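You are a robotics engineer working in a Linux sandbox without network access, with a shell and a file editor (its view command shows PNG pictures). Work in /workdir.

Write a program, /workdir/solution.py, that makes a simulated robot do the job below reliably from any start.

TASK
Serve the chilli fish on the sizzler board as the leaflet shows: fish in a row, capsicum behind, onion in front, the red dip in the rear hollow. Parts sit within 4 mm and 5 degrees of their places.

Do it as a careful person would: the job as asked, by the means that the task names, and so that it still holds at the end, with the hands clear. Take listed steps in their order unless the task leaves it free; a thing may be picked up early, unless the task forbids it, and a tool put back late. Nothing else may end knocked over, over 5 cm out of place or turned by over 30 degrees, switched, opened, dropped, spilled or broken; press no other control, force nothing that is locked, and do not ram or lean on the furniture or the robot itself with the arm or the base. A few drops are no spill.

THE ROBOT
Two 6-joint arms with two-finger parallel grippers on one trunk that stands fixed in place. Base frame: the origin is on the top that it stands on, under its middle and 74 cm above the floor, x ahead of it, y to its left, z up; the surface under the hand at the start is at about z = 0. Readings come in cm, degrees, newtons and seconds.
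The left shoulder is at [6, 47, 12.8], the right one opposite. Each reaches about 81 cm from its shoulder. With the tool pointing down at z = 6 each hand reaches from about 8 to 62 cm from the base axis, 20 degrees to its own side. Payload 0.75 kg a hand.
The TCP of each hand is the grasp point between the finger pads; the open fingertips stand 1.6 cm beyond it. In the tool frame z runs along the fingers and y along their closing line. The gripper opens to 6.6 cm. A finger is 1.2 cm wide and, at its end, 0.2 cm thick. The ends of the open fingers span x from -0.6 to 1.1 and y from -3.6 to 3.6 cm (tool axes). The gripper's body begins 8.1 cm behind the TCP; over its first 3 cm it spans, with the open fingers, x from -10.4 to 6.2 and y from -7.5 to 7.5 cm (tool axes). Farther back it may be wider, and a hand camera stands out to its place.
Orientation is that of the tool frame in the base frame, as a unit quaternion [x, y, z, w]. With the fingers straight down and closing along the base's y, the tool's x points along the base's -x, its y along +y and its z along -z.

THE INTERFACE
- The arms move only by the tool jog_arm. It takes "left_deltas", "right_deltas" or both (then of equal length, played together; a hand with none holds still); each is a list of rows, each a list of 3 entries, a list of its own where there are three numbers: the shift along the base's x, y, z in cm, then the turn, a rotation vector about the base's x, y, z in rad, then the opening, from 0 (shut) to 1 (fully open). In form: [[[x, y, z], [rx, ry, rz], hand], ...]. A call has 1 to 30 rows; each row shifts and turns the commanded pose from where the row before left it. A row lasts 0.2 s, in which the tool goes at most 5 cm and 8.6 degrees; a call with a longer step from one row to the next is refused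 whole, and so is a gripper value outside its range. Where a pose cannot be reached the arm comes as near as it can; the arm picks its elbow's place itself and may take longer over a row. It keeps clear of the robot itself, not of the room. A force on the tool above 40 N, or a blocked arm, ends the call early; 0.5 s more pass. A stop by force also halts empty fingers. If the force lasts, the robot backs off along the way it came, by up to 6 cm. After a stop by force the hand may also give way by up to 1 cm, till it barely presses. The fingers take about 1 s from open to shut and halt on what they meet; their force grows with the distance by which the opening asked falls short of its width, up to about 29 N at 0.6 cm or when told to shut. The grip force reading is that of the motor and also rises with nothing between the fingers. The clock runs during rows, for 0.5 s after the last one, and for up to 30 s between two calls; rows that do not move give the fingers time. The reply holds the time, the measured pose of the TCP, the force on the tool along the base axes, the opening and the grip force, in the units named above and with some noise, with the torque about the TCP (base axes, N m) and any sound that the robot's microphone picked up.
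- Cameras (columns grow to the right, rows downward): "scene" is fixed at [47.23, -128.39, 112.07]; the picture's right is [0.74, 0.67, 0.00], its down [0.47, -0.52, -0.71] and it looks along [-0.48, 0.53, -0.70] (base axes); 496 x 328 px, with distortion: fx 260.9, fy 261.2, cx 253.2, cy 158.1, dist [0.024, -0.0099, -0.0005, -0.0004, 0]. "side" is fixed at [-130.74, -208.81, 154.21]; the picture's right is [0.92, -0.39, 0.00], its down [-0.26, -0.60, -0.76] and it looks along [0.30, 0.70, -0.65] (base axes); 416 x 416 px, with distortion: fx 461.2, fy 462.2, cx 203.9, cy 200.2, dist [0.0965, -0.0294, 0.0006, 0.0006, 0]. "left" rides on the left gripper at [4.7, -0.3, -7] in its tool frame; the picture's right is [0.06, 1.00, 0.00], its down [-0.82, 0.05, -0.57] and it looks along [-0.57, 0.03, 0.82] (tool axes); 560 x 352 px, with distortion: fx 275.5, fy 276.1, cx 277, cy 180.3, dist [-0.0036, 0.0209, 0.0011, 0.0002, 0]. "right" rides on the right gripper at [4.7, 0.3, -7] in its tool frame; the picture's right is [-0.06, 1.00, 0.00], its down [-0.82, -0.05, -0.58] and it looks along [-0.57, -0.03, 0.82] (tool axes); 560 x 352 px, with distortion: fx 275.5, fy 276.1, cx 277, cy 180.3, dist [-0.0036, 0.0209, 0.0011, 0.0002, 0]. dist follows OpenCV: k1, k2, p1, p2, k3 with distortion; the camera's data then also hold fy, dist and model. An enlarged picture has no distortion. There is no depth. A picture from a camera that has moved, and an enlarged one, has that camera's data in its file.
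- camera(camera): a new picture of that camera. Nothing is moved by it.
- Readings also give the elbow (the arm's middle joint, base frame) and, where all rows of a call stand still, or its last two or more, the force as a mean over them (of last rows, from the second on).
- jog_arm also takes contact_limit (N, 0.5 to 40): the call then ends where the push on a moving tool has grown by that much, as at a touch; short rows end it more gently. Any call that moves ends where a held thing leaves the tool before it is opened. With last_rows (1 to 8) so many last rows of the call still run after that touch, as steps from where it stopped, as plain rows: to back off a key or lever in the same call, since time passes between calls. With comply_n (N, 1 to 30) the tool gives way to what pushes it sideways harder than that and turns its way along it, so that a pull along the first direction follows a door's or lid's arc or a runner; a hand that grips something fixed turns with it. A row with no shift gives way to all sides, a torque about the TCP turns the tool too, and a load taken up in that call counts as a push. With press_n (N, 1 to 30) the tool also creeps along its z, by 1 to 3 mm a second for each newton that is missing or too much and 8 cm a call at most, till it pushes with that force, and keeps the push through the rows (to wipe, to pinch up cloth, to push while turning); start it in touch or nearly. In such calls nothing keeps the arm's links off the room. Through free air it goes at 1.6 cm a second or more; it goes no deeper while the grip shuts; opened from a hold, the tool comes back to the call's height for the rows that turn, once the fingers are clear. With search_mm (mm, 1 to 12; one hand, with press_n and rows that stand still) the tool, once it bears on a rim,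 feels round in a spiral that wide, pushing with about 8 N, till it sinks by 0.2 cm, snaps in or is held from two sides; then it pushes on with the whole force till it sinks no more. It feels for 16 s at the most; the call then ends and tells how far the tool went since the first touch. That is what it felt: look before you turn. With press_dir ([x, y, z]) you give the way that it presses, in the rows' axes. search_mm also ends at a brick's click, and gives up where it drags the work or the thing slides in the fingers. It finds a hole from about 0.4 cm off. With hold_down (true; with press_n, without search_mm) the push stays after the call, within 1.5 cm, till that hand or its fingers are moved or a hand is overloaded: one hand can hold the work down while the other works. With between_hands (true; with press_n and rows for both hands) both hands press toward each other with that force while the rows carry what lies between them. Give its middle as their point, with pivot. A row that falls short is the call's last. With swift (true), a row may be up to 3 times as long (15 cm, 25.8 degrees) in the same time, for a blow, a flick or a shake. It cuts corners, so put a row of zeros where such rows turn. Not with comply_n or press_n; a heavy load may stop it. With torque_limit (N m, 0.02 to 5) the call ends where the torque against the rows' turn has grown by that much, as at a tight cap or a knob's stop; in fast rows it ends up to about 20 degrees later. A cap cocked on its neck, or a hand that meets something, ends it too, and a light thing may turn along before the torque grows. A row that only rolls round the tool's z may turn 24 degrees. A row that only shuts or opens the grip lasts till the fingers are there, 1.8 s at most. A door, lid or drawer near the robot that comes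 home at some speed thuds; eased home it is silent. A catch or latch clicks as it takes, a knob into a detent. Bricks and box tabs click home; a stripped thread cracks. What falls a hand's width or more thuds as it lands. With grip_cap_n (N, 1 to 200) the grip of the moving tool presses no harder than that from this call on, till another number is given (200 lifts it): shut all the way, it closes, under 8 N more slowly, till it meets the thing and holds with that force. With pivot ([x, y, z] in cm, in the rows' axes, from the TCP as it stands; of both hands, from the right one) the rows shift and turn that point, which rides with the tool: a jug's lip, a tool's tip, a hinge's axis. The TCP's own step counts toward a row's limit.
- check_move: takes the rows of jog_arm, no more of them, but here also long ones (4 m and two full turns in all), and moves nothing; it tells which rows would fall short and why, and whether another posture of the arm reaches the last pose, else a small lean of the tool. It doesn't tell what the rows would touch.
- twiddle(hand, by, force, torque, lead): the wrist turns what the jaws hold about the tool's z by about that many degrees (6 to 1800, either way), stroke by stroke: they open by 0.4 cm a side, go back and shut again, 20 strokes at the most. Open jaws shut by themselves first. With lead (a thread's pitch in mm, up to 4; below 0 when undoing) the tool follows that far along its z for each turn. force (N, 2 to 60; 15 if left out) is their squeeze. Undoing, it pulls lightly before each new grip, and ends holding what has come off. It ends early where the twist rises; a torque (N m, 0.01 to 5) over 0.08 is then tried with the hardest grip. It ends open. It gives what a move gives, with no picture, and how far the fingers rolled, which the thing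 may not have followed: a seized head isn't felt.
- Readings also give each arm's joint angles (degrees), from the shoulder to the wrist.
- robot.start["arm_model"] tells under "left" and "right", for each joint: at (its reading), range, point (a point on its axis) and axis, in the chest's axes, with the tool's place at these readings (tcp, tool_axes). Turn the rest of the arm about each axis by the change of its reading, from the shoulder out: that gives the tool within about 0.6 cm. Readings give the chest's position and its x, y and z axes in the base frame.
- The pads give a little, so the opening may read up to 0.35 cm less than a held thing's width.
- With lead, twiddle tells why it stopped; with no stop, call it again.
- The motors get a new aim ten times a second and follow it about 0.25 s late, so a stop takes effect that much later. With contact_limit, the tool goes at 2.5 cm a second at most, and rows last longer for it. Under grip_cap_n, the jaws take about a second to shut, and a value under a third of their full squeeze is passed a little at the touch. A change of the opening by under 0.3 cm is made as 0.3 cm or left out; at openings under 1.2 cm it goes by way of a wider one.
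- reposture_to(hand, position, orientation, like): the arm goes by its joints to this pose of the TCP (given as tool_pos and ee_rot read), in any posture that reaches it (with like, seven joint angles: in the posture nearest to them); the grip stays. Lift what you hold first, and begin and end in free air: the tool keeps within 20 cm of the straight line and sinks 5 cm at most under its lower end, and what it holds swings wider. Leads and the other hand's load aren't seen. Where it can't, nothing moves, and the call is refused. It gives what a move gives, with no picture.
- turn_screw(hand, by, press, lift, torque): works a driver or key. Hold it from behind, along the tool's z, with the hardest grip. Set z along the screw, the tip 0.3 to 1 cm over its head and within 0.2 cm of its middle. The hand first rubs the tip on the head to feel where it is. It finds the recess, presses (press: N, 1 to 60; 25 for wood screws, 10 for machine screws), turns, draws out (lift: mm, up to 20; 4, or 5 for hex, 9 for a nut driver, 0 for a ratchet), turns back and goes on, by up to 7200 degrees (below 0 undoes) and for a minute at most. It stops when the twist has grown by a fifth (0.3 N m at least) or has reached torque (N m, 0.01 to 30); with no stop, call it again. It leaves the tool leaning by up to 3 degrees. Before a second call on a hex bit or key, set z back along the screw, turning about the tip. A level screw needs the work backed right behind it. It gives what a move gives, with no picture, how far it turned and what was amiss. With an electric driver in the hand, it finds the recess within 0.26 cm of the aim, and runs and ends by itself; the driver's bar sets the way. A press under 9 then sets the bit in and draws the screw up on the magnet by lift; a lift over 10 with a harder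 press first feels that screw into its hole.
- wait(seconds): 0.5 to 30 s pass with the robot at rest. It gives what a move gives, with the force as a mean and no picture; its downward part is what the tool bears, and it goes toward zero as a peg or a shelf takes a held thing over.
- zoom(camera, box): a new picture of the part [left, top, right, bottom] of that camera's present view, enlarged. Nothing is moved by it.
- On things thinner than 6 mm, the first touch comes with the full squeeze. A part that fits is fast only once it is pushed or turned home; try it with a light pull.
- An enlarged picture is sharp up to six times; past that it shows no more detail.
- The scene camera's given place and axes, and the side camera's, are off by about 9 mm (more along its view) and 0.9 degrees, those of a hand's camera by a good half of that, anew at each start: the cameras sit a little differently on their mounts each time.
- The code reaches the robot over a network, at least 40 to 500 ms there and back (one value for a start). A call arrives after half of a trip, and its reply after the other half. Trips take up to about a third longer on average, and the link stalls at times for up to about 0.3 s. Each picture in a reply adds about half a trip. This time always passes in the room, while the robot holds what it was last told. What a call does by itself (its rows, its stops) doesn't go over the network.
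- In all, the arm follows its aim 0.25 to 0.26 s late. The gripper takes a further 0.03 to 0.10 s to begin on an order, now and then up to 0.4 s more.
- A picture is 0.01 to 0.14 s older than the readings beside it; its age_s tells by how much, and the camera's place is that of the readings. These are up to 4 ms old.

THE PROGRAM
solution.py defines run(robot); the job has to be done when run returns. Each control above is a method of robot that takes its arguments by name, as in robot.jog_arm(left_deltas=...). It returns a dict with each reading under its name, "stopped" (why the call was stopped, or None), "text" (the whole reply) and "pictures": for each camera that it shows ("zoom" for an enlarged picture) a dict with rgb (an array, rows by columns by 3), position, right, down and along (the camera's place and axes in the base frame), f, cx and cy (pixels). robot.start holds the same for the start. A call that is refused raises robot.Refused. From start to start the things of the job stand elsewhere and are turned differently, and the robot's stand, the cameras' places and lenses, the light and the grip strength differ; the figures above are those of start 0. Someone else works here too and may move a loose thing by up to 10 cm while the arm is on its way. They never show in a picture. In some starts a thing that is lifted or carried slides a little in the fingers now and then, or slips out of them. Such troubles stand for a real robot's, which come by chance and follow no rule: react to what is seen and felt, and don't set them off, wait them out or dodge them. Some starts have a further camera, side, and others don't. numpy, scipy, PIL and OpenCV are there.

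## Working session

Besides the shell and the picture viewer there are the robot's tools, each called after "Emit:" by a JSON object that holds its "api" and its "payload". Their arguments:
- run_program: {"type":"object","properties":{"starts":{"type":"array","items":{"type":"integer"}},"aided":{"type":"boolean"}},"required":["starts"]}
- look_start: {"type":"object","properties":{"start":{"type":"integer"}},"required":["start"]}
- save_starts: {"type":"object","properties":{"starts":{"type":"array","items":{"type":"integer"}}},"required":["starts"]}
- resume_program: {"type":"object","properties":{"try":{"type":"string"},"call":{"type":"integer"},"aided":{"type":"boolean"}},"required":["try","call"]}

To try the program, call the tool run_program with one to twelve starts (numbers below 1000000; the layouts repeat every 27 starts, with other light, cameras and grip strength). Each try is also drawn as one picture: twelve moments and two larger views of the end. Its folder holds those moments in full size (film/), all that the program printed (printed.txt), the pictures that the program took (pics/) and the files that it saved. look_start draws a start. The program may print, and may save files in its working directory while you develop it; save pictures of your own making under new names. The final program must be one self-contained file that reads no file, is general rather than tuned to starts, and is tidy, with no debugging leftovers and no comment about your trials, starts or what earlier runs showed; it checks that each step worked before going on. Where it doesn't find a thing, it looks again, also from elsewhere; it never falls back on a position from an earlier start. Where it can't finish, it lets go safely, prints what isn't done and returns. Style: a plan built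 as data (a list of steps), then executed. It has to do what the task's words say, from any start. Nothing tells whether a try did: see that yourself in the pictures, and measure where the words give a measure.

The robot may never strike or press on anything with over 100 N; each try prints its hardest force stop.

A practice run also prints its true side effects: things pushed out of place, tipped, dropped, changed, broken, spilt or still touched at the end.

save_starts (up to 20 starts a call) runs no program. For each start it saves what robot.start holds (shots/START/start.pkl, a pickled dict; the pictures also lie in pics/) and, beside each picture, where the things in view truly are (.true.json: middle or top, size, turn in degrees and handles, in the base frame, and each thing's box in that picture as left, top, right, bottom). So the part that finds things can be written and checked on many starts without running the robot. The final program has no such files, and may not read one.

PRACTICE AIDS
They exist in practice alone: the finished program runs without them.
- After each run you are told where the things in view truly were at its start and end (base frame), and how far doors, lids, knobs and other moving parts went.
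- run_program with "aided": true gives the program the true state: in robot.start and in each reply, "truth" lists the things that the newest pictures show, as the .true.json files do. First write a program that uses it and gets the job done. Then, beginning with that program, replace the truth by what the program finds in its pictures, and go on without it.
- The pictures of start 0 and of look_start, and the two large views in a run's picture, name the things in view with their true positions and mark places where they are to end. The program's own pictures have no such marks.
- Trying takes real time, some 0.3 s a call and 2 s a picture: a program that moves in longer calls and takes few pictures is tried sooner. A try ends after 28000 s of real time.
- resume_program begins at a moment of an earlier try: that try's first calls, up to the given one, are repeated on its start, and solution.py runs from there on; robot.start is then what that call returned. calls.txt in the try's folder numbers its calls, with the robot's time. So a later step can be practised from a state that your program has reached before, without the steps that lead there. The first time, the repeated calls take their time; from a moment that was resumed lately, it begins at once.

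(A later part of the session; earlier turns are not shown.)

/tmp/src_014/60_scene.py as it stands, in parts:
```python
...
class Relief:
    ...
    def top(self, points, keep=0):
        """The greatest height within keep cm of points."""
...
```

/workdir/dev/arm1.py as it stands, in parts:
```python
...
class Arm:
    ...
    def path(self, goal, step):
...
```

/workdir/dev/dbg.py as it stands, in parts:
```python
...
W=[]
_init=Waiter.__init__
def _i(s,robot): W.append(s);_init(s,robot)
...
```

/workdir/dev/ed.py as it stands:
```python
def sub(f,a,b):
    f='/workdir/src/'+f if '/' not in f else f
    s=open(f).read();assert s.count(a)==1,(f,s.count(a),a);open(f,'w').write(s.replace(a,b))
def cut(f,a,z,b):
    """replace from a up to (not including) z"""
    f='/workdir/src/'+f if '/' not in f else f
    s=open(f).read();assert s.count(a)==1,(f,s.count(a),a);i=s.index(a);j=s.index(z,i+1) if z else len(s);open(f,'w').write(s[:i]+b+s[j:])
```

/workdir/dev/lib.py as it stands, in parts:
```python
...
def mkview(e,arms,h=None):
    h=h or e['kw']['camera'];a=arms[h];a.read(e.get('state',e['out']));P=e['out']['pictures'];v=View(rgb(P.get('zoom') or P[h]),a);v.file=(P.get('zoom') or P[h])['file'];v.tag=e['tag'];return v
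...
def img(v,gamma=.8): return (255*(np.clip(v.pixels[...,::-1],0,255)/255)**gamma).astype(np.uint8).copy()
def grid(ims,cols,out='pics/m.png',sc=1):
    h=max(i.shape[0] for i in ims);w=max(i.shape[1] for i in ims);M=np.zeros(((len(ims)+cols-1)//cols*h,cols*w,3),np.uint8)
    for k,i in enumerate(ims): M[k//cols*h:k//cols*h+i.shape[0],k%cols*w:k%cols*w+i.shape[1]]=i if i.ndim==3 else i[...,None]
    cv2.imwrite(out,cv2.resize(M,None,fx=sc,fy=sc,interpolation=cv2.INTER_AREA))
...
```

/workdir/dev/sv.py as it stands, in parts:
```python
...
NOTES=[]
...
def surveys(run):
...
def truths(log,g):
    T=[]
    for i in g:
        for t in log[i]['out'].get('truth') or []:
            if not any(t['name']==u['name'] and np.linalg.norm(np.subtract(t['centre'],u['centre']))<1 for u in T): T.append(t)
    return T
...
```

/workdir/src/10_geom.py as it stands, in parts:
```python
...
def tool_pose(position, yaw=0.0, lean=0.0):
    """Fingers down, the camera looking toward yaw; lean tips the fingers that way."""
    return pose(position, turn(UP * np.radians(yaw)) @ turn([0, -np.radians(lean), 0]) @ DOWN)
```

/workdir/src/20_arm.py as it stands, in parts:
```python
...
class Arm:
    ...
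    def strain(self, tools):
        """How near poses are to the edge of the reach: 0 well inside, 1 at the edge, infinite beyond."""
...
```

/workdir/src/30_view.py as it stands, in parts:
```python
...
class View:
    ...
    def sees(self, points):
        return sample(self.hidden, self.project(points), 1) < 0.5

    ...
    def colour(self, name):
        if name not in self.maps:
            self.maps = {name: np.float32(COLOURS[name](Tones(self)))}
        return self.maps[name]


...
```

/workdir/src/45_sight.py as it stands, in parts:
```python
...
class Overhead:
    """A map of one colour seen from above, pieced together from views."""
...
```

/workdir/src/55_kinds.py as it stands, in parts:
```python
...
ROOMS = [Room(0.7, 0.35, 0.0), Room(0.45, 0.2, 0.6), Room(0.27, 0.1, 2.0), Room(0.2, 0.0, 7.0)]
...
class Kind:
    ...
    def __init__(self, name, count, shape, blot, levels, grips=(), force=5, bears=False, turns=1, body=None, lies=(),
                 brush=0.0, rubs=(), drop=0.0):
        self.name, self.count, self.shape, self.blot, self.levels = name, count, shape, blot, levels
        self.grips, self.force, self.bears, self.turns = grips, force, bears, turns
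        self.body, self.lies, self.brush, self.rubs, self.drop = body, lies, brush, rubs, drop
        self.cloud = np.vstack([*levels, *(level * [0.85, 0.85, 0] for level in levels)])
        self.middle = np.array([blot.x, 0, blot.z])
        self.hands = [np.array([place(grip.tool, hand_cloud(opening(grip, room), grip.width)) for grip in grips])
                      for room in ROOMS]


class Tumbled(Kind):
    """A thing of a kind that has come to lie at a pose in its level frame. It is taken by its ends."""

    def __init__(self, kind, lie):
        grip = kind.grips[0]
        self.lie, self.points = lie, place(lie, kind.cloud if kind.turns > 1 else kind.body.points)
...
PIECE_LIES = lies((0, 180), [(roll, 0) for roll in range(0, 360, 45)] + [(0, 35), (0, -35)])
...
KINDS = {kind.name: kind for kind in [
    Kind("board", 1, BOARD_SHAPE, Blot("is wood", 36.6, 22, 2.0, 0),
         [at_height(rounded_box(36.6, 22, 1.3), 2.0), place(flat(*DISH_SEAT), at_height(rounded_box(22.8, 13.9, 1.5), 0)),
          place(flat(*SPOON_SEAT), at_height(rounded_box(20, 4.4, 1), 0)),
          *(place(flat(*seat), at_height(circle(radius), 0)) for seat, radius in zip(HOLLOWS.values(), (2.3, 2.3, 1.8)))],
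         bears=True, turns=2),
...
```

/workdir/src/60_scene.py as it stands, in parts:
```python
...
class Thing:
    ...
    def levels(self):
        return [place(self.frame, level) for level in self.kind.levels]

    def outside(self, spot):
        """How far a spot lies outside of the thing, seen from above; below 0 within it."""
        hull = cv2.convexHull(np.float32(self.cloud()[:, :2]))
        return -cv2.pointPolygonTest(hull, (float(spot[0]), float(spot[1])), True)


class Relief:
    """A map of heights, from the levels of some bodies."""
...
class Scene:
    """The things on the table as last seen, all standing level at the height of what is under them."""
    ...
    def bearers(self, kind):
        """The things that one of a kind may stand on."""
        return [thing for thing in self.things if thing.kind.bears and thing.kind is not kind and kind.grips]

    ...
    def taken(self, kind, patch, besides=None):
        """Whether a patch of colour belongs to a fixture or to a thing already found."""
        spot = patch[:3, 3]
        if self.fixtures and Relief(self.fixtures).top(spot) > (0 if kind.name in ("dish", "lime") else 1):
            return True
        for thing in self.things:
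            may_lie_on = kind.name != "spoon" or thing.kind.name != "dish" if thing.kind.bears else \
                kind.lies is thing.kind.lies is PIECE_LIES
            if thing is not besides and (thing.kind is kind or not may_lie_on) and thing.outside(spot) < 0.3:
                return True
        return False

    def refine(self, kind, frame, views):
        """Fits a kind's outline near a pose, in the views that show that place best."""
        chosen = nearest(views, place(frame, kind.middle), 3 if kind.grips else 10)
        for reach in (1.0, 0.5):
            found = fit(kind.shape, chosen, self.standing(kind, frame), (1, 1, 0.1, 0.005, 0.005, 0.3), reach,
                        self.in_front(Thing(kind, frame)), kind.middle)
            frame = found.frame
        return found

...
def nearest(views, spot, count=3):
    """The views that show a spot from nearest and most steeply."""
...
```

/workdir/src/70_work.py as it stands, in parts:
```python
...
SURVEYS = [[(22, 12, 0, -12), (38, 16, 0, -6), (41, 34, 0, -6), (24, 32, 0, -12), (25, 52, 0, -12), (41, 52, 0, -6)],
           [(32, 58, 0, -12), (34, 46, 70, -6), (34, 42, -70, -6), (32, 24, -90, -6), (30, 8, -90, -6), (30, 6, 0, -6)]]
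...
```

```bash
        found = self.scene.sight(thing, view, search=True)
        note("   home", kind.name, "%.2f %d %.2f" % found[1:], found.frame[:3, 3], "%.1f" % yaw_of(found.frame), truly(view, thing, found.frame))  #DBG
        if found.share > 0.45:
            if abs(wrap(yaw_of(found.frame) - yaw_of(thing.frame))) > 3:
                thing.frame = flat(*spot, yaw_of(found.frame)) @ pose(-kind.middle)
            self.anchor(view, thing, found.frame, not aligned)
        elif found.count >= 22:
            raise Trouble("the %s is not where it was" % kind.name)
        return view

    def viewpoint(self, thing, tried):
        """An arm and a tool pose for a steep view of a thing, unlike those tried."""
        length, width, _ = np.ptp(thing.kind.cloud, axis=0)
        spot = place(thing.frame, thing.kind.cloud.mean(0) * [1, 1, 0] + UP)
        back, choices = (12 + 0.6 * length) * np.array([-0.3, 0, 0.95]), []
        for arm in self.arms:
            for yaw in range(0, 360, 15):
                for lean in (-16, -8, 0, 10, 20, 30):
                    tool = tool_pose(spot, yaw, lean) @ pose(-arm.mount[:3, 3] - back)
                    way = np.linalg.norm(offset(arm.pose, tool) * [1, 1, 1, 10, 10, 10])
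                    endwise = (length - width) / 4 * abs(np.cos(np.radians(yaw - yaw_of(thing.frame))))
                    cost = 2 * arm.strain(tool) + abs(lean + 14) / 15 + way / 25 + endwise
                    choices.append((cost + shunned(tool, self.mishaps + tried, 4), arm, tool))
        cost, arm, tool = min(choices, key=lambda choice: choice[0])
        if np.isinf(cost):
            raise Trouble("the %s is out of reach" % thing.kind.name)
        return arm, tool

    def inspect(self, thing, marginal):
        """Brings a hand's camera over a thing and measures it. Gives the last view.

        While that leaves doubt, or marginal holds for the pose found, it looks from elsewhere too.
        """
        tried, frames, weights = [], [], []
        for _ in range(3):
            arm, self.aim = self.viewpoint(thing, tried)
            tried.append(self.aim)
            view = self.look_from(arm, self.aim)
            found = self.measure(view, thing)
            thing.upright = thing.upright or found.share > 0.78
            if not thing.upright:
                self.scene.examine(thing, [view] + [self.look_from(arm, self.aim @ pose((0, y, 0))) for y in (3.8, -3.8)])
                if not thing.upright:
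                    return view
            elif found.share > 0.55:
                frames.append(thing.frame)
                weights.append(1 / (found.doubt ** 2 + 0.05 ** 2))
                steps = [offset(thing.frame, frame) for frame in frames]
                thing.frame = shifted(thing.frame, np.average(steps, 0, weights))
                if sum(weights) > 95 and not marginal(thing.frame):
                    break
        if not frames:
            raise Trouble("the %s is not where it was" % thing.kind.name)
        return view

    # Moving.

    def take_over(self, arm):
        for other in self.arms:
            if other is not arm:
                self.park(other)

    def travel(self, arm, goal, step=2.5):
        """Takes the hand and what it holds to a pose, or as near above it as keeps them clear of everything."""
        points, margin = hand_cloud(arm.gap, arm.gap), 1.5
        if self.load:
            points, margin = np.vstack([points, self.load.cloud()]), 1.0
        relief = self.scene.relief(self.load and self.load.thing)
        tools = arm.way(goal, step)
        lifts = []
        for tool in tools:
            spots = place(arm.drawn_in(moved(tool, 3 * UP)), points) - 3 * UP
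            lifts.append(max((relief.top(spots, 1.2) + margin - spots[:, 2]).max(), 0))
        lifts = ndimage.maximum_filter1d(lifts, 3)
        if lifts[0] > 0.3:
            arm.glide(moved(tools[0], lifts[0] * UP), 1.5)
        if apart(arm.pose, goal) > 9:
            arm.drift = np.eye(4)
        tools = [arm.drawn_in(moved(tool, lift * UP)) for tool, lift in zip(tools, lifts)]
        arm.follow(tools[1:])
        if arm.miss(tools[-1]) > 0.8:
            arm.go(tools[-1], within=0.8)

    def look_from(self, arm, tool):
        self.take_over(arm)
        self.travel(arm, tool)
        arm.open()
        return arm.look()

    def pick(self, arm, thing, grip):
        kind = thing.kind
        self.aim = thing.frame @ grip.tool
        self.take_over(arm)
        self.travel(arm, self.aim @ pose((0, 0, -6)))
        self.home(arm, thing)
        relief = self.scene.relief(thing)
        room = room_for(kind, thing.frame, grip, relief)
        if room is None:
            raise Trouble("there is no room for the fingers at the %s" % kind.name)
        arm.set_gap(opening(grip, room))
        hand = place(thing.frame @ grip.tool, hand_cloud(opening(grip, room), grip.width))
        low = np.clip((relief.top(hand) + 0.1 - hand[:, 2]).max(), 0, kind.brush)
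        high = max(kind.cloud[:, 2].max() + 0.5 - place(grip.tool, TIP)[2], 1.5)
        slide = slide_of(self.aim)
        for height, step in ((high, 1.5), (low + 0.35, 0.6)):
            arm.go(moved(thing.frame @ grip.tool, height * slide), step, 0.12, 2)
            view = self.home(arm, thing)
        shape = kind.shape if kind.bears else Trace(kind.shape, view, thing.frame, self.scene.in_front(thing))
        self.aim = moved(thing.frame @ grip.tool, low * slide)
        arm.go(self.aim, 0.3, 0.15, 2)
        note("  at", room, offset(arm.pose, self.aim), arm.force)  #DBG
        if arm.pose[2, 3] - self.aim[2, 3] > 0.3:
            raise Trouble("the fingers do not get down beside the %s" % kind.name)
        arm.set_gap(0, grip_cap_n=kind.force)
        note("  shut", arm.gap, grip.width, arm.reply[arm.side + "_finger_force"])  #DBG
        if not max(grip.width - 0.75, 0.2) < arm.gap < grip.width + 0.35:
            raise Trouble("the fingers did not close on the %s as they should" % kind.name)
        self.load = Load(arm, thing, grip, shape)
        lever = np.linalg.norm(kind.cloud - grip.pinch, axis=1).max()
        arm.go(arm.drawn_in(moved(arm.pose, (0.8 + 0.3 * lever) * UP)), 0.8)
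        self.load.measure(arm.look())

    def aim_load(self, station):
        """Looks at the thing in hand and at where it is to go. Gives its setting."""
        load, frame, view = self.load, station.frame, self.load.arm.look()
        load.measure(view)
        if apart(load.origin, frame) > 1.5 or abs(wrap(yaw_of(load.origin) - yaw_of(frame))) > 20:
            self.align(view, station.bearer, place(frame, load.grip.pinch * [1, 1, 0]))
        note("  put", offset(load.arm.pose, load.setting(frame)[0]) * [1, 1, 1, 57, 57, 57], "%.2f" % load.setting(frame)[1])  #DBG
        return load.setting(frame)

    def put(self, station):
        arm, thing, grip, frame = self.load.arm, self.load.thing, self.load.grip, station.frame
        kind, self.aim = thing.kind, frame @ grip.tool
        self.travel(arm, self.load.setting(frame)[0])
        tool, touch = self.aim_load(station)
        arm.go(arm.drawn_in(moved(tool, max(arm.pose[2, 3] - tool[2, 3], touch + 1) * UP)), 1.0, 0.15, 2)
        tool, touch = self.aim_load(station)
        arm.go(moved(tool, (touch + 0.9) * UP), 0.8, 0.1, 2)
        tool, touch = self.aim_load(station)
        if frame[2, 3] == self.scene.relief(thing).top(frame[:3, 3]) or kind.name in ("dish", "spoon", *HOLLOWS):  #TMP
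            pass  #TMP
        arm.go(moved(tool, (touch + (0.75 if kind.rubs or kind.turns > 1 else 0.4)) * UP), 0.3, 0.07, 3)
        for rub in kind.rubs:
            arm.follow(arm.way(moved(tool, frame[:3, :2] @ rub + kind.drop * UP), 0.25)[1:], 3)
            note("  rub", offset(arm.pose, tool) * [1, 1, 1, 57, 57, 57], arm.force)  #DBG
        arm.go(moved(tool, kind.drop * UP), 0.3, 0.15, 1)
        note("  set", offset(arm.pose, tool) * [1, 1, 1, 57, 57, 57], arm.force)  #DBG
        room = room_for(kind, frame, grip, self.scene.relief(thing)) or ROOMS[-1]
        arm.set_gap(max(opening(grip, room), arm.gap + 0.6))
        self.release(frame)
        arm.glide(moved(arm.pose, 2.8 * slide_of(arm.pose)), 0.6)

    def release(self, frame):
        """Takes note that the thing in hand has been let go at a pose."""
        thing, self.load = self.load.thing, None
        if isinstance(thing.kind, Tumbled):
            spot, thing.kind = place(frame, thing.kind.middle), KINDS[thing.kind.name]
            frame = self.scene.standing(thing.kind, flat(*spot, yaw_of(frame)))
        thing.frame = frame

    def let_go(self):
        """After trouble: sets down what is still held where it came from, and lifts the hands clear."""
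        if self.load:
            load, arm = self.load, self.load.arm
            with contextlib.suppress(Trouble):
                if load.held():
                    tool, touch = load.setting(load.origin)
                    self.travel(arm, tool)
                    arm.go(moved(tool, (touch / 2 + 0.2) * UP), 0.5, 0.3, 1)
            self.release(load.origin)
            arm.set_gap(max(arm.gap + 0.6, load.grip.width + 0.5))
        for arm in self.arms:
            if arm.pose[2, 3] < 15:
                arm.set_gap(max(arm.grip * FULL_GAP, arm.gap + 0.6 * (arm.grip == 0)))
                arm.glide(moved(arm.pose, 5 * slide_of(arm.pose)), 1.0)

    # Serving.

    def goal(self, step):
        """A step's place. Those on the dish lie between where it is and where it should be."""
        bearer = self.scene.one(step.on)
        frame = bearer.frame
        if step.on == "dish":
            frame = shifted(frame, offset(frame, self.scene.one("board").frame @ flat(*DISH_SEAT)) / 2)
        return Station(bearer, frame @ flat(*step.seat), 0.0)

    def error(self, step, frame):
        """How far a pose is off a step's place, as a multiple of what the step allows."""
        goal = self.goal(step).frame
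        twist = abs(wrap(yaw_of(frame) - yaw_of(goal))) if KINDS[step.what].turns == 1 else 0
        return max(apart(frame, goal) / step.shift, twist / step.twist)

    def choose(self, step):
        """The thing for a step: the one at its place, or else one that has strayed, or the easiest to bring."""
        goal, things = self.goal(step), self.scene.all(step.what)
        loose = [thing for thing in things if thing not in self.served.values()]
        places = [self.goal(other).frame for other in self.plan if other.what == step.what and other is not step]
        spare = [thing for thing in loose if all(apart(thing.frame, frame) > 1.5 for frame in places)]
        if not spare:
            raise Trouble("no %s is to be seen" % step.what)
        near = min(spare, key=lambda thing: apart(thing.frame, goal.frame))
        if len(spare) == 1 or self.scene.bearer_of(near).kind.name == "dish":
            return near
        return min(spare, key=lambda thing: first_leg(self.scene, self.arms, thing, goal, self.mishaps).cost
                   + apart(thing.frame, goal.frame) / 50)

    def check_neighbours(self, view, thing):
        """Takes back the steps whose things, next to one just set down, look as if they had been pushed."""
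        for step, other in list(self.served.items()):
            if other is not thing and not other.kind.bears and other.outside(thing.frame[:3, 3]) < 5:
                near = self.scene.sight(other, view)
                if near.count > 25 and (near.share < 0.5 or self.error(step, near.frame) > 1.7):
                    note("UNSERVE", step.what, near.share, self.error(step, near.frame))  #DBG
                    del self.served[step]

    def serve(self, step):
        """Brings a thing to its place and checks it there. The more often it has been moved, the more is let pass."""
        thing = self.choose(step)
        for moves in itertools.count():
            limit = 1.45 if step in self.passed and not moves else np.clip(0.7 + 0.15 * moves, 1, 1.45)
            view = self.inspect(thing, lambda frame: min(limit, 1.15) < self.error(step, frame) < limit + 0.7)
            note("CHECK", step.what, moves, "%.2f %.1f" % (apart(thing.frame, self.goal(step).frame), wrap(yaw_of(thing.frame) - yaw_of(self.goal(step).frame))), "t=%d" % max(arm.reply["t"] for arm in self.arms), verdict(step))  #DBG
            if thing.upright and self.error(step, thing.frame) < limit:
                self.served[step] = thing
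                self.passed.add(step)
                if moves:
                    self.check_neighbours(view, thing)
                return
            self.spent[step] += 1
            leg = first_leg(self.scene, self.arms, thing, self.goal(step), self.mishaps)
            if np.isinf(leg.cost) or self.spent[step] > PATIENCE:
                raise Trouble("the %s cannot be brought to its place" % step.what)
            note("LEG", leg.arm.side, leg.grip.pinch, leg.grip.width, "tip %.2f lean %d" % (place(leg.grip.tool, TIP)[2], np.degrees(np.arcsin(leg.grip.tool[2, 0]))), "cost %.1f" % leg.cost, leg.start[:2, 3], "->", leg.end.frame[:3, 3], "%d" % yaw_of(leg.end.frame), "tilt %d" % tilt_of(leg.end.frame))  #DBG
            thing.frame = leg.start
            self.pick(leg.arm, thing, leg.grip)
            self.put(leg.end)
            if thing.kind.bears and apart(leg.start, leg.end.frame) > 1.5:
                self.survey()
                thing = self.choose(step)

    def next_step(self):
        """The first step that is neither done nor given up; none if the first of all has been given up."""
        steps = [step for step in self.plan if step not in self.served and self.spent[step] < PATIENCE]
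        return steps[0] if steps and self.spent[self.plan[0]] < PATIENCE else None

    def go_through(self):
        """Does or checks each step of the plan in its order. After trouble it looks round and goes on from there."""
        self.served, unsure = {}, self.scene is None
        while step := self.next_step():
            try:
                if unsure:
                    self.let_go()
                    self.survey()
                else:
                    self.serve(step)
                unsure = False
            except Trouble as trouble:
                note("TROUBLE", step.what, trouble)  #DBG
                self.spent[step] += 3
                self.mishaps.append(self.aim)
                self.trouble, unsure = trouble, True

    def work(self):
        """Goes through the plan till a whole round finds everything in its place."""
        spent = None
        while spent != self.spent:
            spent = self.spent.copy()
            note("ROUND")  #DBG
            self.go_through()

    def leave(self):
        self.let_go()
        for arm in self.arms:
            self.park(arm)


''')
sub(f,'''        if frame[2, 3] == self.scene.relief(thing).top(frame[:3, 3]) or kind.name in ("dish", "spoon", *HOLLOWS):  #TMP
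            pass  #TMP
''','')
sub(f,'''(0.75 if kind.rubs or kind.turns > 1 else 0.4)''','''(0.4 if station.bearer.kind.name == "dish" else 0.7)''')
sub(f,'''        self.mishaps = []                       # the tool poses at which something went wrong
''','''        self.mishaps = []                       # the tool poses at which something went wrong
        self.troubles = {}                      # what last went wrong in each step
''')
sub(f,'self.trouble, unsure = trouble, True','self.troubles[step], unsure = trouble, True')
sub(f,'''

def slide_of(tool):''','''# A step is given up after so many moves; each trouble counts as three.
PATIENCE = 30


def slide_of(tool):''')
sub('10_geom.py','import copy\n','import copy\nimport itertools\n')
cut('80_plan.py','PLAN = [',None,'''PLAN = [
    Step("dish", "board", DISH_SEAT, 0.22, 1.6),
    *(Step("fish", "dish", (4.1 * slot, 0, 0.5, 90), 0.22, 2.8) for slot in range(-2, 3)),
    *(Step("capsicum", "dish", (x, 4.1, 0.5, 0), 0.22, 2.8) for x in (-4.5, 4.5)),
    *(Step("onion", "dish", (x, -4.1, 0.5, 0), 0.22, 2.8) for x in (-4.5, 4.5)),
    *(Step(dip, "board", HOLLOWS[dip], 0.22, 2.8) for dip in ("soy dip", "chilli dip")),
    Step("spoon", "board", SPOON_SEAT, 0.22, 2.5),
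    Step("lime", "board", HOLLOWS["lime"], 0.22, 2.8),
]


def run(robot):
    waiter = Waiter(robot, PLAN)
    for stage in (waiter.work, waiter.leave):
        try:
            stage()
        except (Trouble, robot.Refused) as trouble:
            print("Cannot go on:", trouble)
    for step in PLAN:
        if step not in waiter.served:
            reason = waiter.troubles.get(step, "it was not reached")
            print("Not done: %s on the %s at (%.1f, %.1f): %s" % (step.what, step.on, *step.seat[:2], reason))
''')
sub('/workdir/dev/log.py','def _i(s,robot): W.append(s);_init(s,robot)','def _i(s,*a): W.append(s);_init(s,*a)')
sub('/workdir/dev/dbg.py',"'moves',W[0].moves)","'spent',sum(W[0].spent.values()),'cpu %d'%time.process_time())")
sub('/workdir/dev/dbg.py',"""kind=[k for k in KINDS if KINDS[k].shape.colour==shape.colour and (KINDS[k].shape is shape or isinstance(shape,Trace))][0],""","""kind=([k for k in KINDS if KINDS[k].shape.colour==shape.colour and (KINDS[k].shape is shape or isinstance(shape,Trace))]+['fish'])[0],""")
E
python3 /tmp/w.py && dev/mk2.sh; cat dev/sv.py dev/c8.py dev/e1.py
```

```text
"""surveys of a run against the truth"""
from lib import *
import lib,os
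NOTES=[]
lib.note=lambda *a:NOTES.append(a)
def surveys(run):
    log=load(run);arms=mkarms(log);cam=[i for i,e in enumerate(log) if e['call']=='camera']
    def at(i):
        h=log[i]['kw']['camera'];p=np.array(log[i].get('state',log[i]['out'])[h+'_tool_pos'])*[1,1 if h=='left' else -1,1]
        for k,S in enumerate(SURVEYS):
            for j,s in enumerate(S):
                if np.hypot(p[0]-s[0],p[1]-s[1])<3 and abs(p[2]-22.5)<3: return h,k,j
    A=[at(i) for i in cam];G=[]
    for k in range(len(cam)-11):
        if A[k]==('left',0,0) and A[k+11]==('right',0,5) and A[k+5]==('left',0,5): G.append(cam[k:k+12])
    f=run+'/cal2.pkl'
    if not os.path.exists(f):
        M={}
        for x in pickle.load(open(run+'/fits.pkl','rb')): M[log[x['i']]['kw']['camera']]=x['mount']
        l=[l for l in open(run+'/notes.txt') if l.startswith('board')][0];b=[np.radians(np.array(s.split(']')[0].split(),float)) for s in l.split('[')[-2:]]
        pickle.dump({h:(M[h],x) for h,x in zip(('left','right'),b)},open(f,'wb'))
    for h,c in pickle.load(open(f,'rb')).items(): arms[h].mount,arms[h].bias=c
    return log,arms,G
def truths(log,g):
    T=[]
    for i in g:
        for t in log[i]['out'].get('truth') or []:
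            if not any(t['name']==u['name'] and np.linalg.norm(np.subtract(t['centre'],u['centre']))<1 for u in T): T.append(t)
    return T
def compare(S,T):
    s=''
    for k in KINDS.values():
        C=[t for t in T if k.name in t['name']];F=S.all(k.name)
        for t in C:
            d=[np.hypot(*(x.frame[:2,3]-t['centre'][:2])) for x in F]
            if not d or min(d)>1.5: s+=' MISS %s%s t%d'%(k.name,t['centre'],t['tilt']);continue
            x=F[np.argmin(d)];F.remove(x);y=wrap(yaw_of(x.frame)-t['yaw'],360/k.turns)
            if k.turns<3 and abs(y)>10: s+=' YAW %s%s %d t%d'%(k.name,t['centre'],y,t['tilt'])
            if abs(x.frame[2,3]-t['foot_top_z'][0])>.25: s+=' Z %s %.1f/%.1f'%(k.name,x.frame[2,3],t['foot_top_z'][0])
        for x in F:
            if k.name!='tray': s+=' EXTRA %s%s'%(k.name,x.frame[:2,3].round(0))
    return s
if __name__=='__main__':
    for run in sorted(glob.glob('runs/%s*'%sys.argv[1])):
        log,arms,G=surveys(run);n=int(sys.argv[2]) if len(sys.argv)>2 else 3
        for k in sorted(set(np.linspace(0,len(G)-1,n).astype(int))):
            g=G[k];t0=time.time();S=Scene([mkview(log[i],arms) for i in g]);print(run[-7:],k,g[0],'%.0fs'%(time.time()-t0),compare(S,truths(log,g)),flush=True)
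from lib import *
import lib
from b2 import things
log=load('runs/013_start7');arms=list(mkarms(log).values())
def scene_of(n):
    S=Scene.__new__(Scene);S.things=[];T=things(n)
    for k in KINDS.values():
        for t in T:
            if k.name in t['name']: S.things.append(Thing(k,tpose(t,True)))
    D=S.one('dish');S.things.append(Thing(KINDS['tray'],D.frame@flat(0,-3.7,-.4,-90)))
    S.fixtures=[S.leaflet_levels()];return S
if __name__=='__main__':
  for n in map(int,sys.argv[1:]):
    S=scene_of(n);done=[];s='';t0=time.time()
    for st in PLAN:
        b=S.one(st.on);G=Station(b,b.frame@flat(*st.seat),0.)
        L=[t for t in S.all(st.what) if t not in done]
        if not L: s+=' |none';continue
        t=min(L,key=lambda t:first_leg(S,arms,t,G,[]).cost) if len(L)>1 else L[0]
        s+=' |'+st.what[:3]
        for k in range(4):
            g=first_leg(S,arms,t,G,[])
            if np.isinf(g.cost): s+=' FAIL';break
            if k==0: s+='%.0f'%g.cost
            s+=' %s%d%s'%(g.arm.side[0],round(tilt_of(g.grip.tool@pose(rotation=DOWN))),'' if g.end.bearer is b and apart(g.end.frame,G.frame)<.1 else '>'+g.end.bearer.kind.name[0])
            t.frame=g.end.frame
            if apart(t.frame,G.frame)<.1: break
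        t.frame=G.frame;done.append(t)
    print(n,'%.0fs'%(time.time()-t0),s,flush=True)
"""peak memory and time of calibrate + survey + first legs with the present src on run 014's first calls"""
import resource,time,os
from replay import Loose as Replay,Stop,load
import glob
log=load('/workdir/runs/014_start25');ns={}
exec(compile(open('/workdir/solution.py').read(),'sol','exec'),ns)
os.makedirs('/tmp/replay',exist_ok=True);os.chdir('/tmp/replay');open('notes.txt','w')
m('loaded');R=Replay(log,10**9);w=ns['Waiter'](R);w.calibrate();m('calibrated')
for st in ns['PLAN'][::3]:
    t=w.choose(st);g=ns['first_leg'](w.scene,w.arms,t,w.goal(st),[]);w.viewpoint(t,[]);m(st.what)
print(open('notes.txt').read()[:1500])Traceback (most recent call last):
  File "/tmp/w.py", line 447, in <module>
    sub('/workdir/dev/log.py','def _i(s,robot): W.append(s);_init(s,robot)','def _i(s,*a): W.append(s);_init(s,*a)')
    ~~~^^^^^^^^^^^^^^^^^^^^^^^^^^^^^^^^^^^^^^^^^^^^^^^^^^^^^^^^^^^^^^^^^^^^^^^^^^^^^^^^^^^^^^^^^^^^^^^^^^^^^^^^^^^^^
  File "/workdir/dev/ed.py", line 3, in sub
    s=open(f).read();assert s.count(a)==1,(f,s.count(a),a);open(f,'w').write(s.replace(a,b))
                            ^^^^^^^^^^^^^
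AssertionError: ('/workdir/dev/log.py', 0, 'def _i(s,robot): W.append(s);_init(s,robot)')
```

```bash
cd /workdir; python3 - <<'E'
import sys;sys.path.insert(0,'/workdir/dev')
from ed import *
D='/workdir/dev/dbg.py'
try: sub(D,'def _i(s,robot): W.append(s);_init(s,robot)','def _i(s,*a): W.append(s);_init(s,*a)')
except AssertionError: print('no _i in dbg')
sub(D,"'moves',W[0].moves)","'spent',sum(W[0].spent.values()),'cpu %d'%time.process_time())")
sub(D,"""kind=[k for k in KINDS if KINDS[k].shape.colour==shape.colour and (KINDS[k].shape is shape or isinstance(shape,Trace))][0],""","""kind=([k for k in KINDS if KINDS[k].shape.colour==shape.colour and (KINDS[k].shape is shape or isinstance(shape,Trace))]+['fish'])[0],""")
cut('60_scene.py','        for thing in self.things:\n            may_lie_on','    def refine','''        rivals = [thing for thing in self.things if thing is not besides and not kind.may_lie_on(thing.kind)]
        return any(thing.outside(spot) < 0.3 for thing in rivals)

''')
sub('55_kinds.py','''                      for room in ROOMS]

''','''                      for room in ROOMS]

    def may_lie_on(self, other):
        if other.name == self.name or (self.name, other.name) == ("spoon", "dish"):
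            return False
        return other.bears or self.lies is other.lies is PIECE_LIES

''')
sub('/workdir/dev/sv.py',"log,arms,G=surveys(run);n=","log,arms,G=surveys(run);S=None;n=")
sub('/workdir/dev/sv.py',"for i in g]);print","for i in g],S if len(sys.argv)>3 else None);print")
E
grep -n "_init" dev/*.py | head -5; dev/mk2.sh
(python3 dev/sv.py 017 3 > /tmp/a.txt 2>&1 &  python3 dev/sv.py 017 5 seed > /tmp/b.txt 2>&1; wait); cut -c1-260 /tmp/a.txt; echo; cut -c1-260 /tmp/b.txt
```

```text
dev/an.py:18:    def __init__(s,p):
dev/arm1.py:12:    def __init__(self, robot, side):
dev/b7.py:13:    def __init__(s,P): s.points=P;s.colour='leaf'
dev/b8.py:18:    def __init__(s,p,col):
dev/base0.py:7:    def __init__(s,robot,h):
_start1 0 3 6s 
_start1 18 1597 6s  YAW fish[29.3, -18.1, 1.5] -172 t74 Z fish 0.0/-1.0
_start1 36 2598 5s  YAW fish[36.3, -0.3, 3.4] -172 t74 Z fish 1.9/0.9 MISS spoon[26.0, 8.5, 2.1] t0
start16 0 3 5s 
start16 8 1022 5s 
start16 16 1361 5s 
start25 0 3 5s 
start25 7 1126 5s 
start25 15 1513 5s  MISS lime[29.4, 2.8, 2.5] t0 EXTRA lime[42. 20.]
_start7 0 3 5s 
_start7 7 1084 5s  MISS board[35.9, -1.5, 1.0] t0 MISS dish[38.7, 2.9, 2.4] t0 MISS chilli dip[42.3, -15.6, 3.1] t0 Z soy dip 0.0/1.4 YAW capsicum[43.0, 7.4, 2.8] -149 t0 Z capsicum 0.0/1.9 YAW capsicum[42.6, -1.6, 2.8] -126 t0 Z capsicum 0.0/1.9 YAW onion[34.
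_start7 14 1620 5s  MISS board[35.9, -1.5, 1.0] t0 MISS dish[38.7, 2.9, 2.4] t0 Z chilli dip 0.0/1.4 Z soy dip 0.0/1.4 YAW capsicum[43.0, 7.4, 2.8] 131 t0 Z capsicum 0.0/1.9 MISS capsicum[42.6, -1.6, 2.8] t0 EXTRA capsicum[ 30. -15.] YAW onion[34.7, 7.4, 2.8] 
_start8 0 3 5s 
_start8 20 1509 5s  YAW onion[28.9, -2.7, 2.8] 82 t0
_start8 41 2971 5s  YAW onion[28.9, -2.7, 2.8] 84 t0
_start9 0 3 5s 
_start9 5 1024 5s 
_start9 11 1266 5s 

_start1 0 3 6s 
_start1 9 996 4s  YAW fish[29.3, -18.1, 1.5] -173 t74 Z fish 0.0/-1.0 MISS spoon[26.0, 8.5, 2.1] t0
_start1 18 1597 3s  YAW fish[29.3, -18.1, 1.5] -172 t74 Z fish 0.0/-1.0
_start1 27 2140 2s  YAW fish[36.3, -0.3, 3.4] -174 t74 Z fish 1.9/0.9
_start1 36 2598 2s  YAW fish[36.3, -0.3, 3.4] -172 t74 Z fish 1.9/0.9
start16 0 3 5s 
start16 4 467 2s 
start16 8 1022 4s 
start16 12 1148 2s 
start16 16 1361 1s 
start25 0 3 5s 
start25 3 872 3s 
start25 7 1126 3s 
start25 11 1335 2s 
start25 15 1513 2s 
_start7 0 3 5s 
_start7 3 615 2s 
_start7 7 1084 4s  MISS spoon[28.3, 3.6, 2.1] t0
_start7 10 1313 3s  Z lime 1.4/0.9 MISS spoon[28.7, 3.0, 2.1] t0
_start7 14 1620 2s  MISS spoon[28.7, 3.0, 2.1] t0
_start8 0 3 5s 
_start8 10 993 3s 
_start8 20 1509 4s  YAW onion[28.9, -2.7, 2.8] 82 t0
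_start8 30 2360 2s  YAW onion[28.9, -2.7, 2.8] 80 t0
_start8 41 2971 1s  YAW onion[28.9, -2.7, 2.8] 84 t0
_start9 0 3 5s 
_start9 2 339 2s 
_start9 5 1024 3s 
_start9 8 1180 2s 
_start9 11 1266 2s 
```

```bash
cd /workdir; cat > dev/x7.py <<'E'
from sv import *
I=[]
for n,k,name in (('8',20,'onion'),('7',7,'spoon'),('1',9,'spoon'),('25',15,'lime')):
    log,arms,G=surveys('runs/017_start'+n);S0=Scene([mkview(log[i],arms) for i in G[0]]);V=[mkview(log[i],arms) for i in G[k]];NOTES.clear();S=Scene(V,S0)
    print(n,[a for a in NOTES if a[1]==name])
    kind=KINDS[name];floor=Relief([t.levels() for t in S.bearers(kind)]).top(Overhead.grid)
    o=Overhead(V,kind.blot.colour,ndimage.median_filter(floor,7)+kind.blot.z)
    t=min([t for t in truths(log,G[k]) if name in t['name']],key=lambda t:t['centre'][0]+abs(t['centre'][1]+3))
    c=((np.array(t['centre'][:2])-[8,-72])/.4).astype(int)
    m=np.uint8(255*np.clip(o.value[c[1]-45:c[1]+45,c[0]-35:c[0]+35],0,1)).T[::-1,::-1];I.append(cv2.resize(m,None,fx=5,fy=5,interpolation=0))
    v=nearest(V,np.array(t['centre']),1)[0];I.append(img(v));I.append(np.uint8(255*np.clip(v.colour(kind.blot.colour),0,1)))
grid(I,3,sc=.75)
E
python3 dev/x7.py 2>&1 | tail | cut -c1-700
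```

```text
8 [('keep', 'onion', array([0., 0.])), ('find', 'onion', '0.99', array([30.4,  7.6]), '0.83'), ('find', 'onion', '0.70', array([28.8, -3.2]), '0.57'), ('find', 'onion', '0.37', array([32.4, 72.8]), '0.00')]
7 [('keep', 'spoon', array([0.])), ('find', 'spoon', '0.55', array([24. , 11.2]), '0.33'), ('find', 'spoon', '0.51', array([47.6,  0.4]), '0.07')]
1 [('keep', 'spoon', array([0.])), ('find', 'spoon', '0.68', array([ 29.2, -16. ]), '0.35'), ('find', 'spoon', '0.56', array([26. ,  7.2]), '0.43')]
25 [('keep', 'lime', array([0.])), ('find', 'lime', '0.57', array([42. , 19.6]), '0.19'), ('find', 'lime', '0.55', array([41.6, 28. ]), '0.34')]
```

View /workdir/pics/m.png

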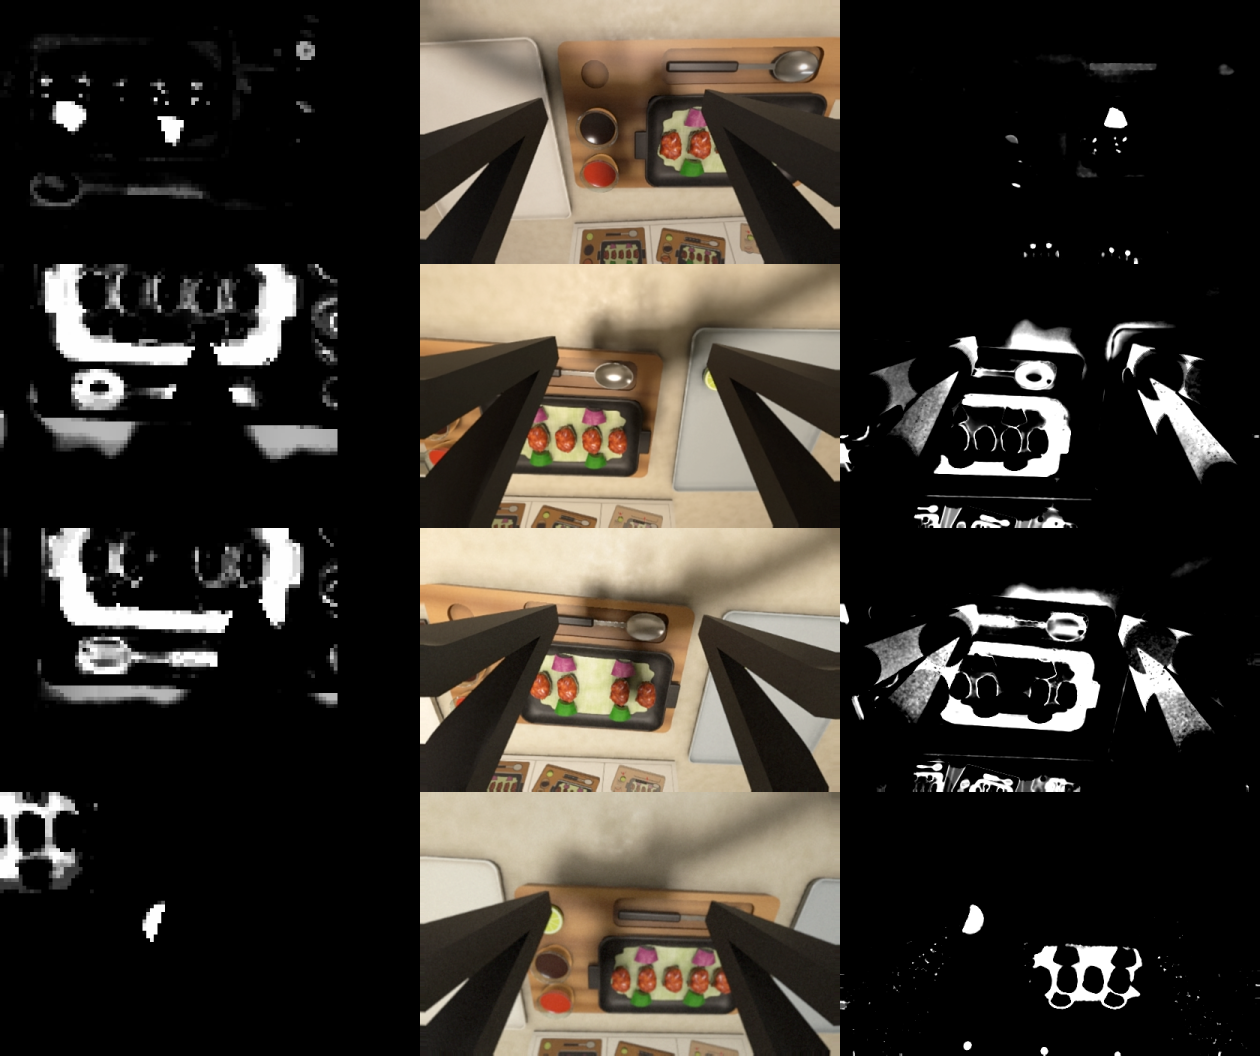

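```bash
cd /workdir; cat > dev/x8.py <<'E'
from sv import *
log,arms,G=surveys('runs/017_start8');a=arms['left'];v=mkview(log[G[0][0]],arms)
X,Y=np.meshgrid(np.arange(17,54.1,1.),np.arange(-64,64.1,1.));P=np.stack([X,Y,0*X+1.5],-1)
W=np.where((X>19)&(X<52)&(abs(Y)<60),1,.3)
def cov(x,y,yaw,lean):
    t=tool_pose((x,y,23),yaw,lean)
    if not a.strain(t)<.75: return None
    v.frame=t@a.mount;ok=np.mean([v.sees(P+[dx,dy,0]) for dx,dy in((2,0),(-2,0),(0,2),(0,-2))],0)**3
    d=v.eye-P;n=np.linalg.norm(d,axis=-1);q=ok*(d[...,2]/n)**3*30/n
    return q,q[::-1]
def score(C):
    Q=np.sort(np.array([q for c in C for q in c]),0);m=Q[-1]+.5*Q[-2]
    return (W*-np.exp(-m/.25)).sum()/W.sum(),m
old=[cov(*s) for s in SURVEYS[0]];s,m0=score([c for c in old if c]);print('old',s,len([c for c in old if c]))
cands={(x,y,yaw,l):cov(x,y,yaw,l) for x in range(22,47,3) for y in range(6,58,4) for yaw in(0,) for l in(-18,-12,-6,0)}
cands={k:c for k,c in cands.items() if c};K=list(cands);rng=np.random.default_rng(0);I=[m0]
for N in(6,7):
  best=None
  for r in range(3):
    S=[K[i] for i in rng.choice(len(K),N)]
    for it in range(3):
        for j in range(N):
            rest=[cands[k] for k in S[:j]+S[j+1:]];Q=np.sort(np.array([q for c in rest for q in c]),0)[-2:]
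            S[j]=max(K,key=lambda k:score([Q,cands[k]])[0])
    s,m=score([cands[k] for k in S])
    if best is None or s>best[0]: best=s,sorted(S,key=lambda s:s[1]),m
  print(N,best[0],best[1],'min',best[2][W==1].min());I.append(best[2])
grid([cv2.resize(np.uint8(255*np.clip(m.T[::-1,::-1],0,1)),None,fx=6,fy=6,interpolation=0) for m in I],1)
E
python3 dev/x8.py 2>&1 | tail
```

```text
old -0.04248609351155364 6
6 -0.021340998902566657 [(28, 6, 0, -18), (43, 14, 0, 0), (25, 26, 0, -18), (37, 34, 0, -18), (28, 54, 0, -18), (43, 54, 0, -18)] min 0.47023790296909174
7 -0.01505031764672263 [(25, 6, 0, -18), (43, 14, 0, 0), (34, 14, 0, -18), (40, 34, 0, -18), (25, 38, 0, -18), (28, 54, 0, -18), (46, 54, 0, -12)] min 0.38486854414095323
```

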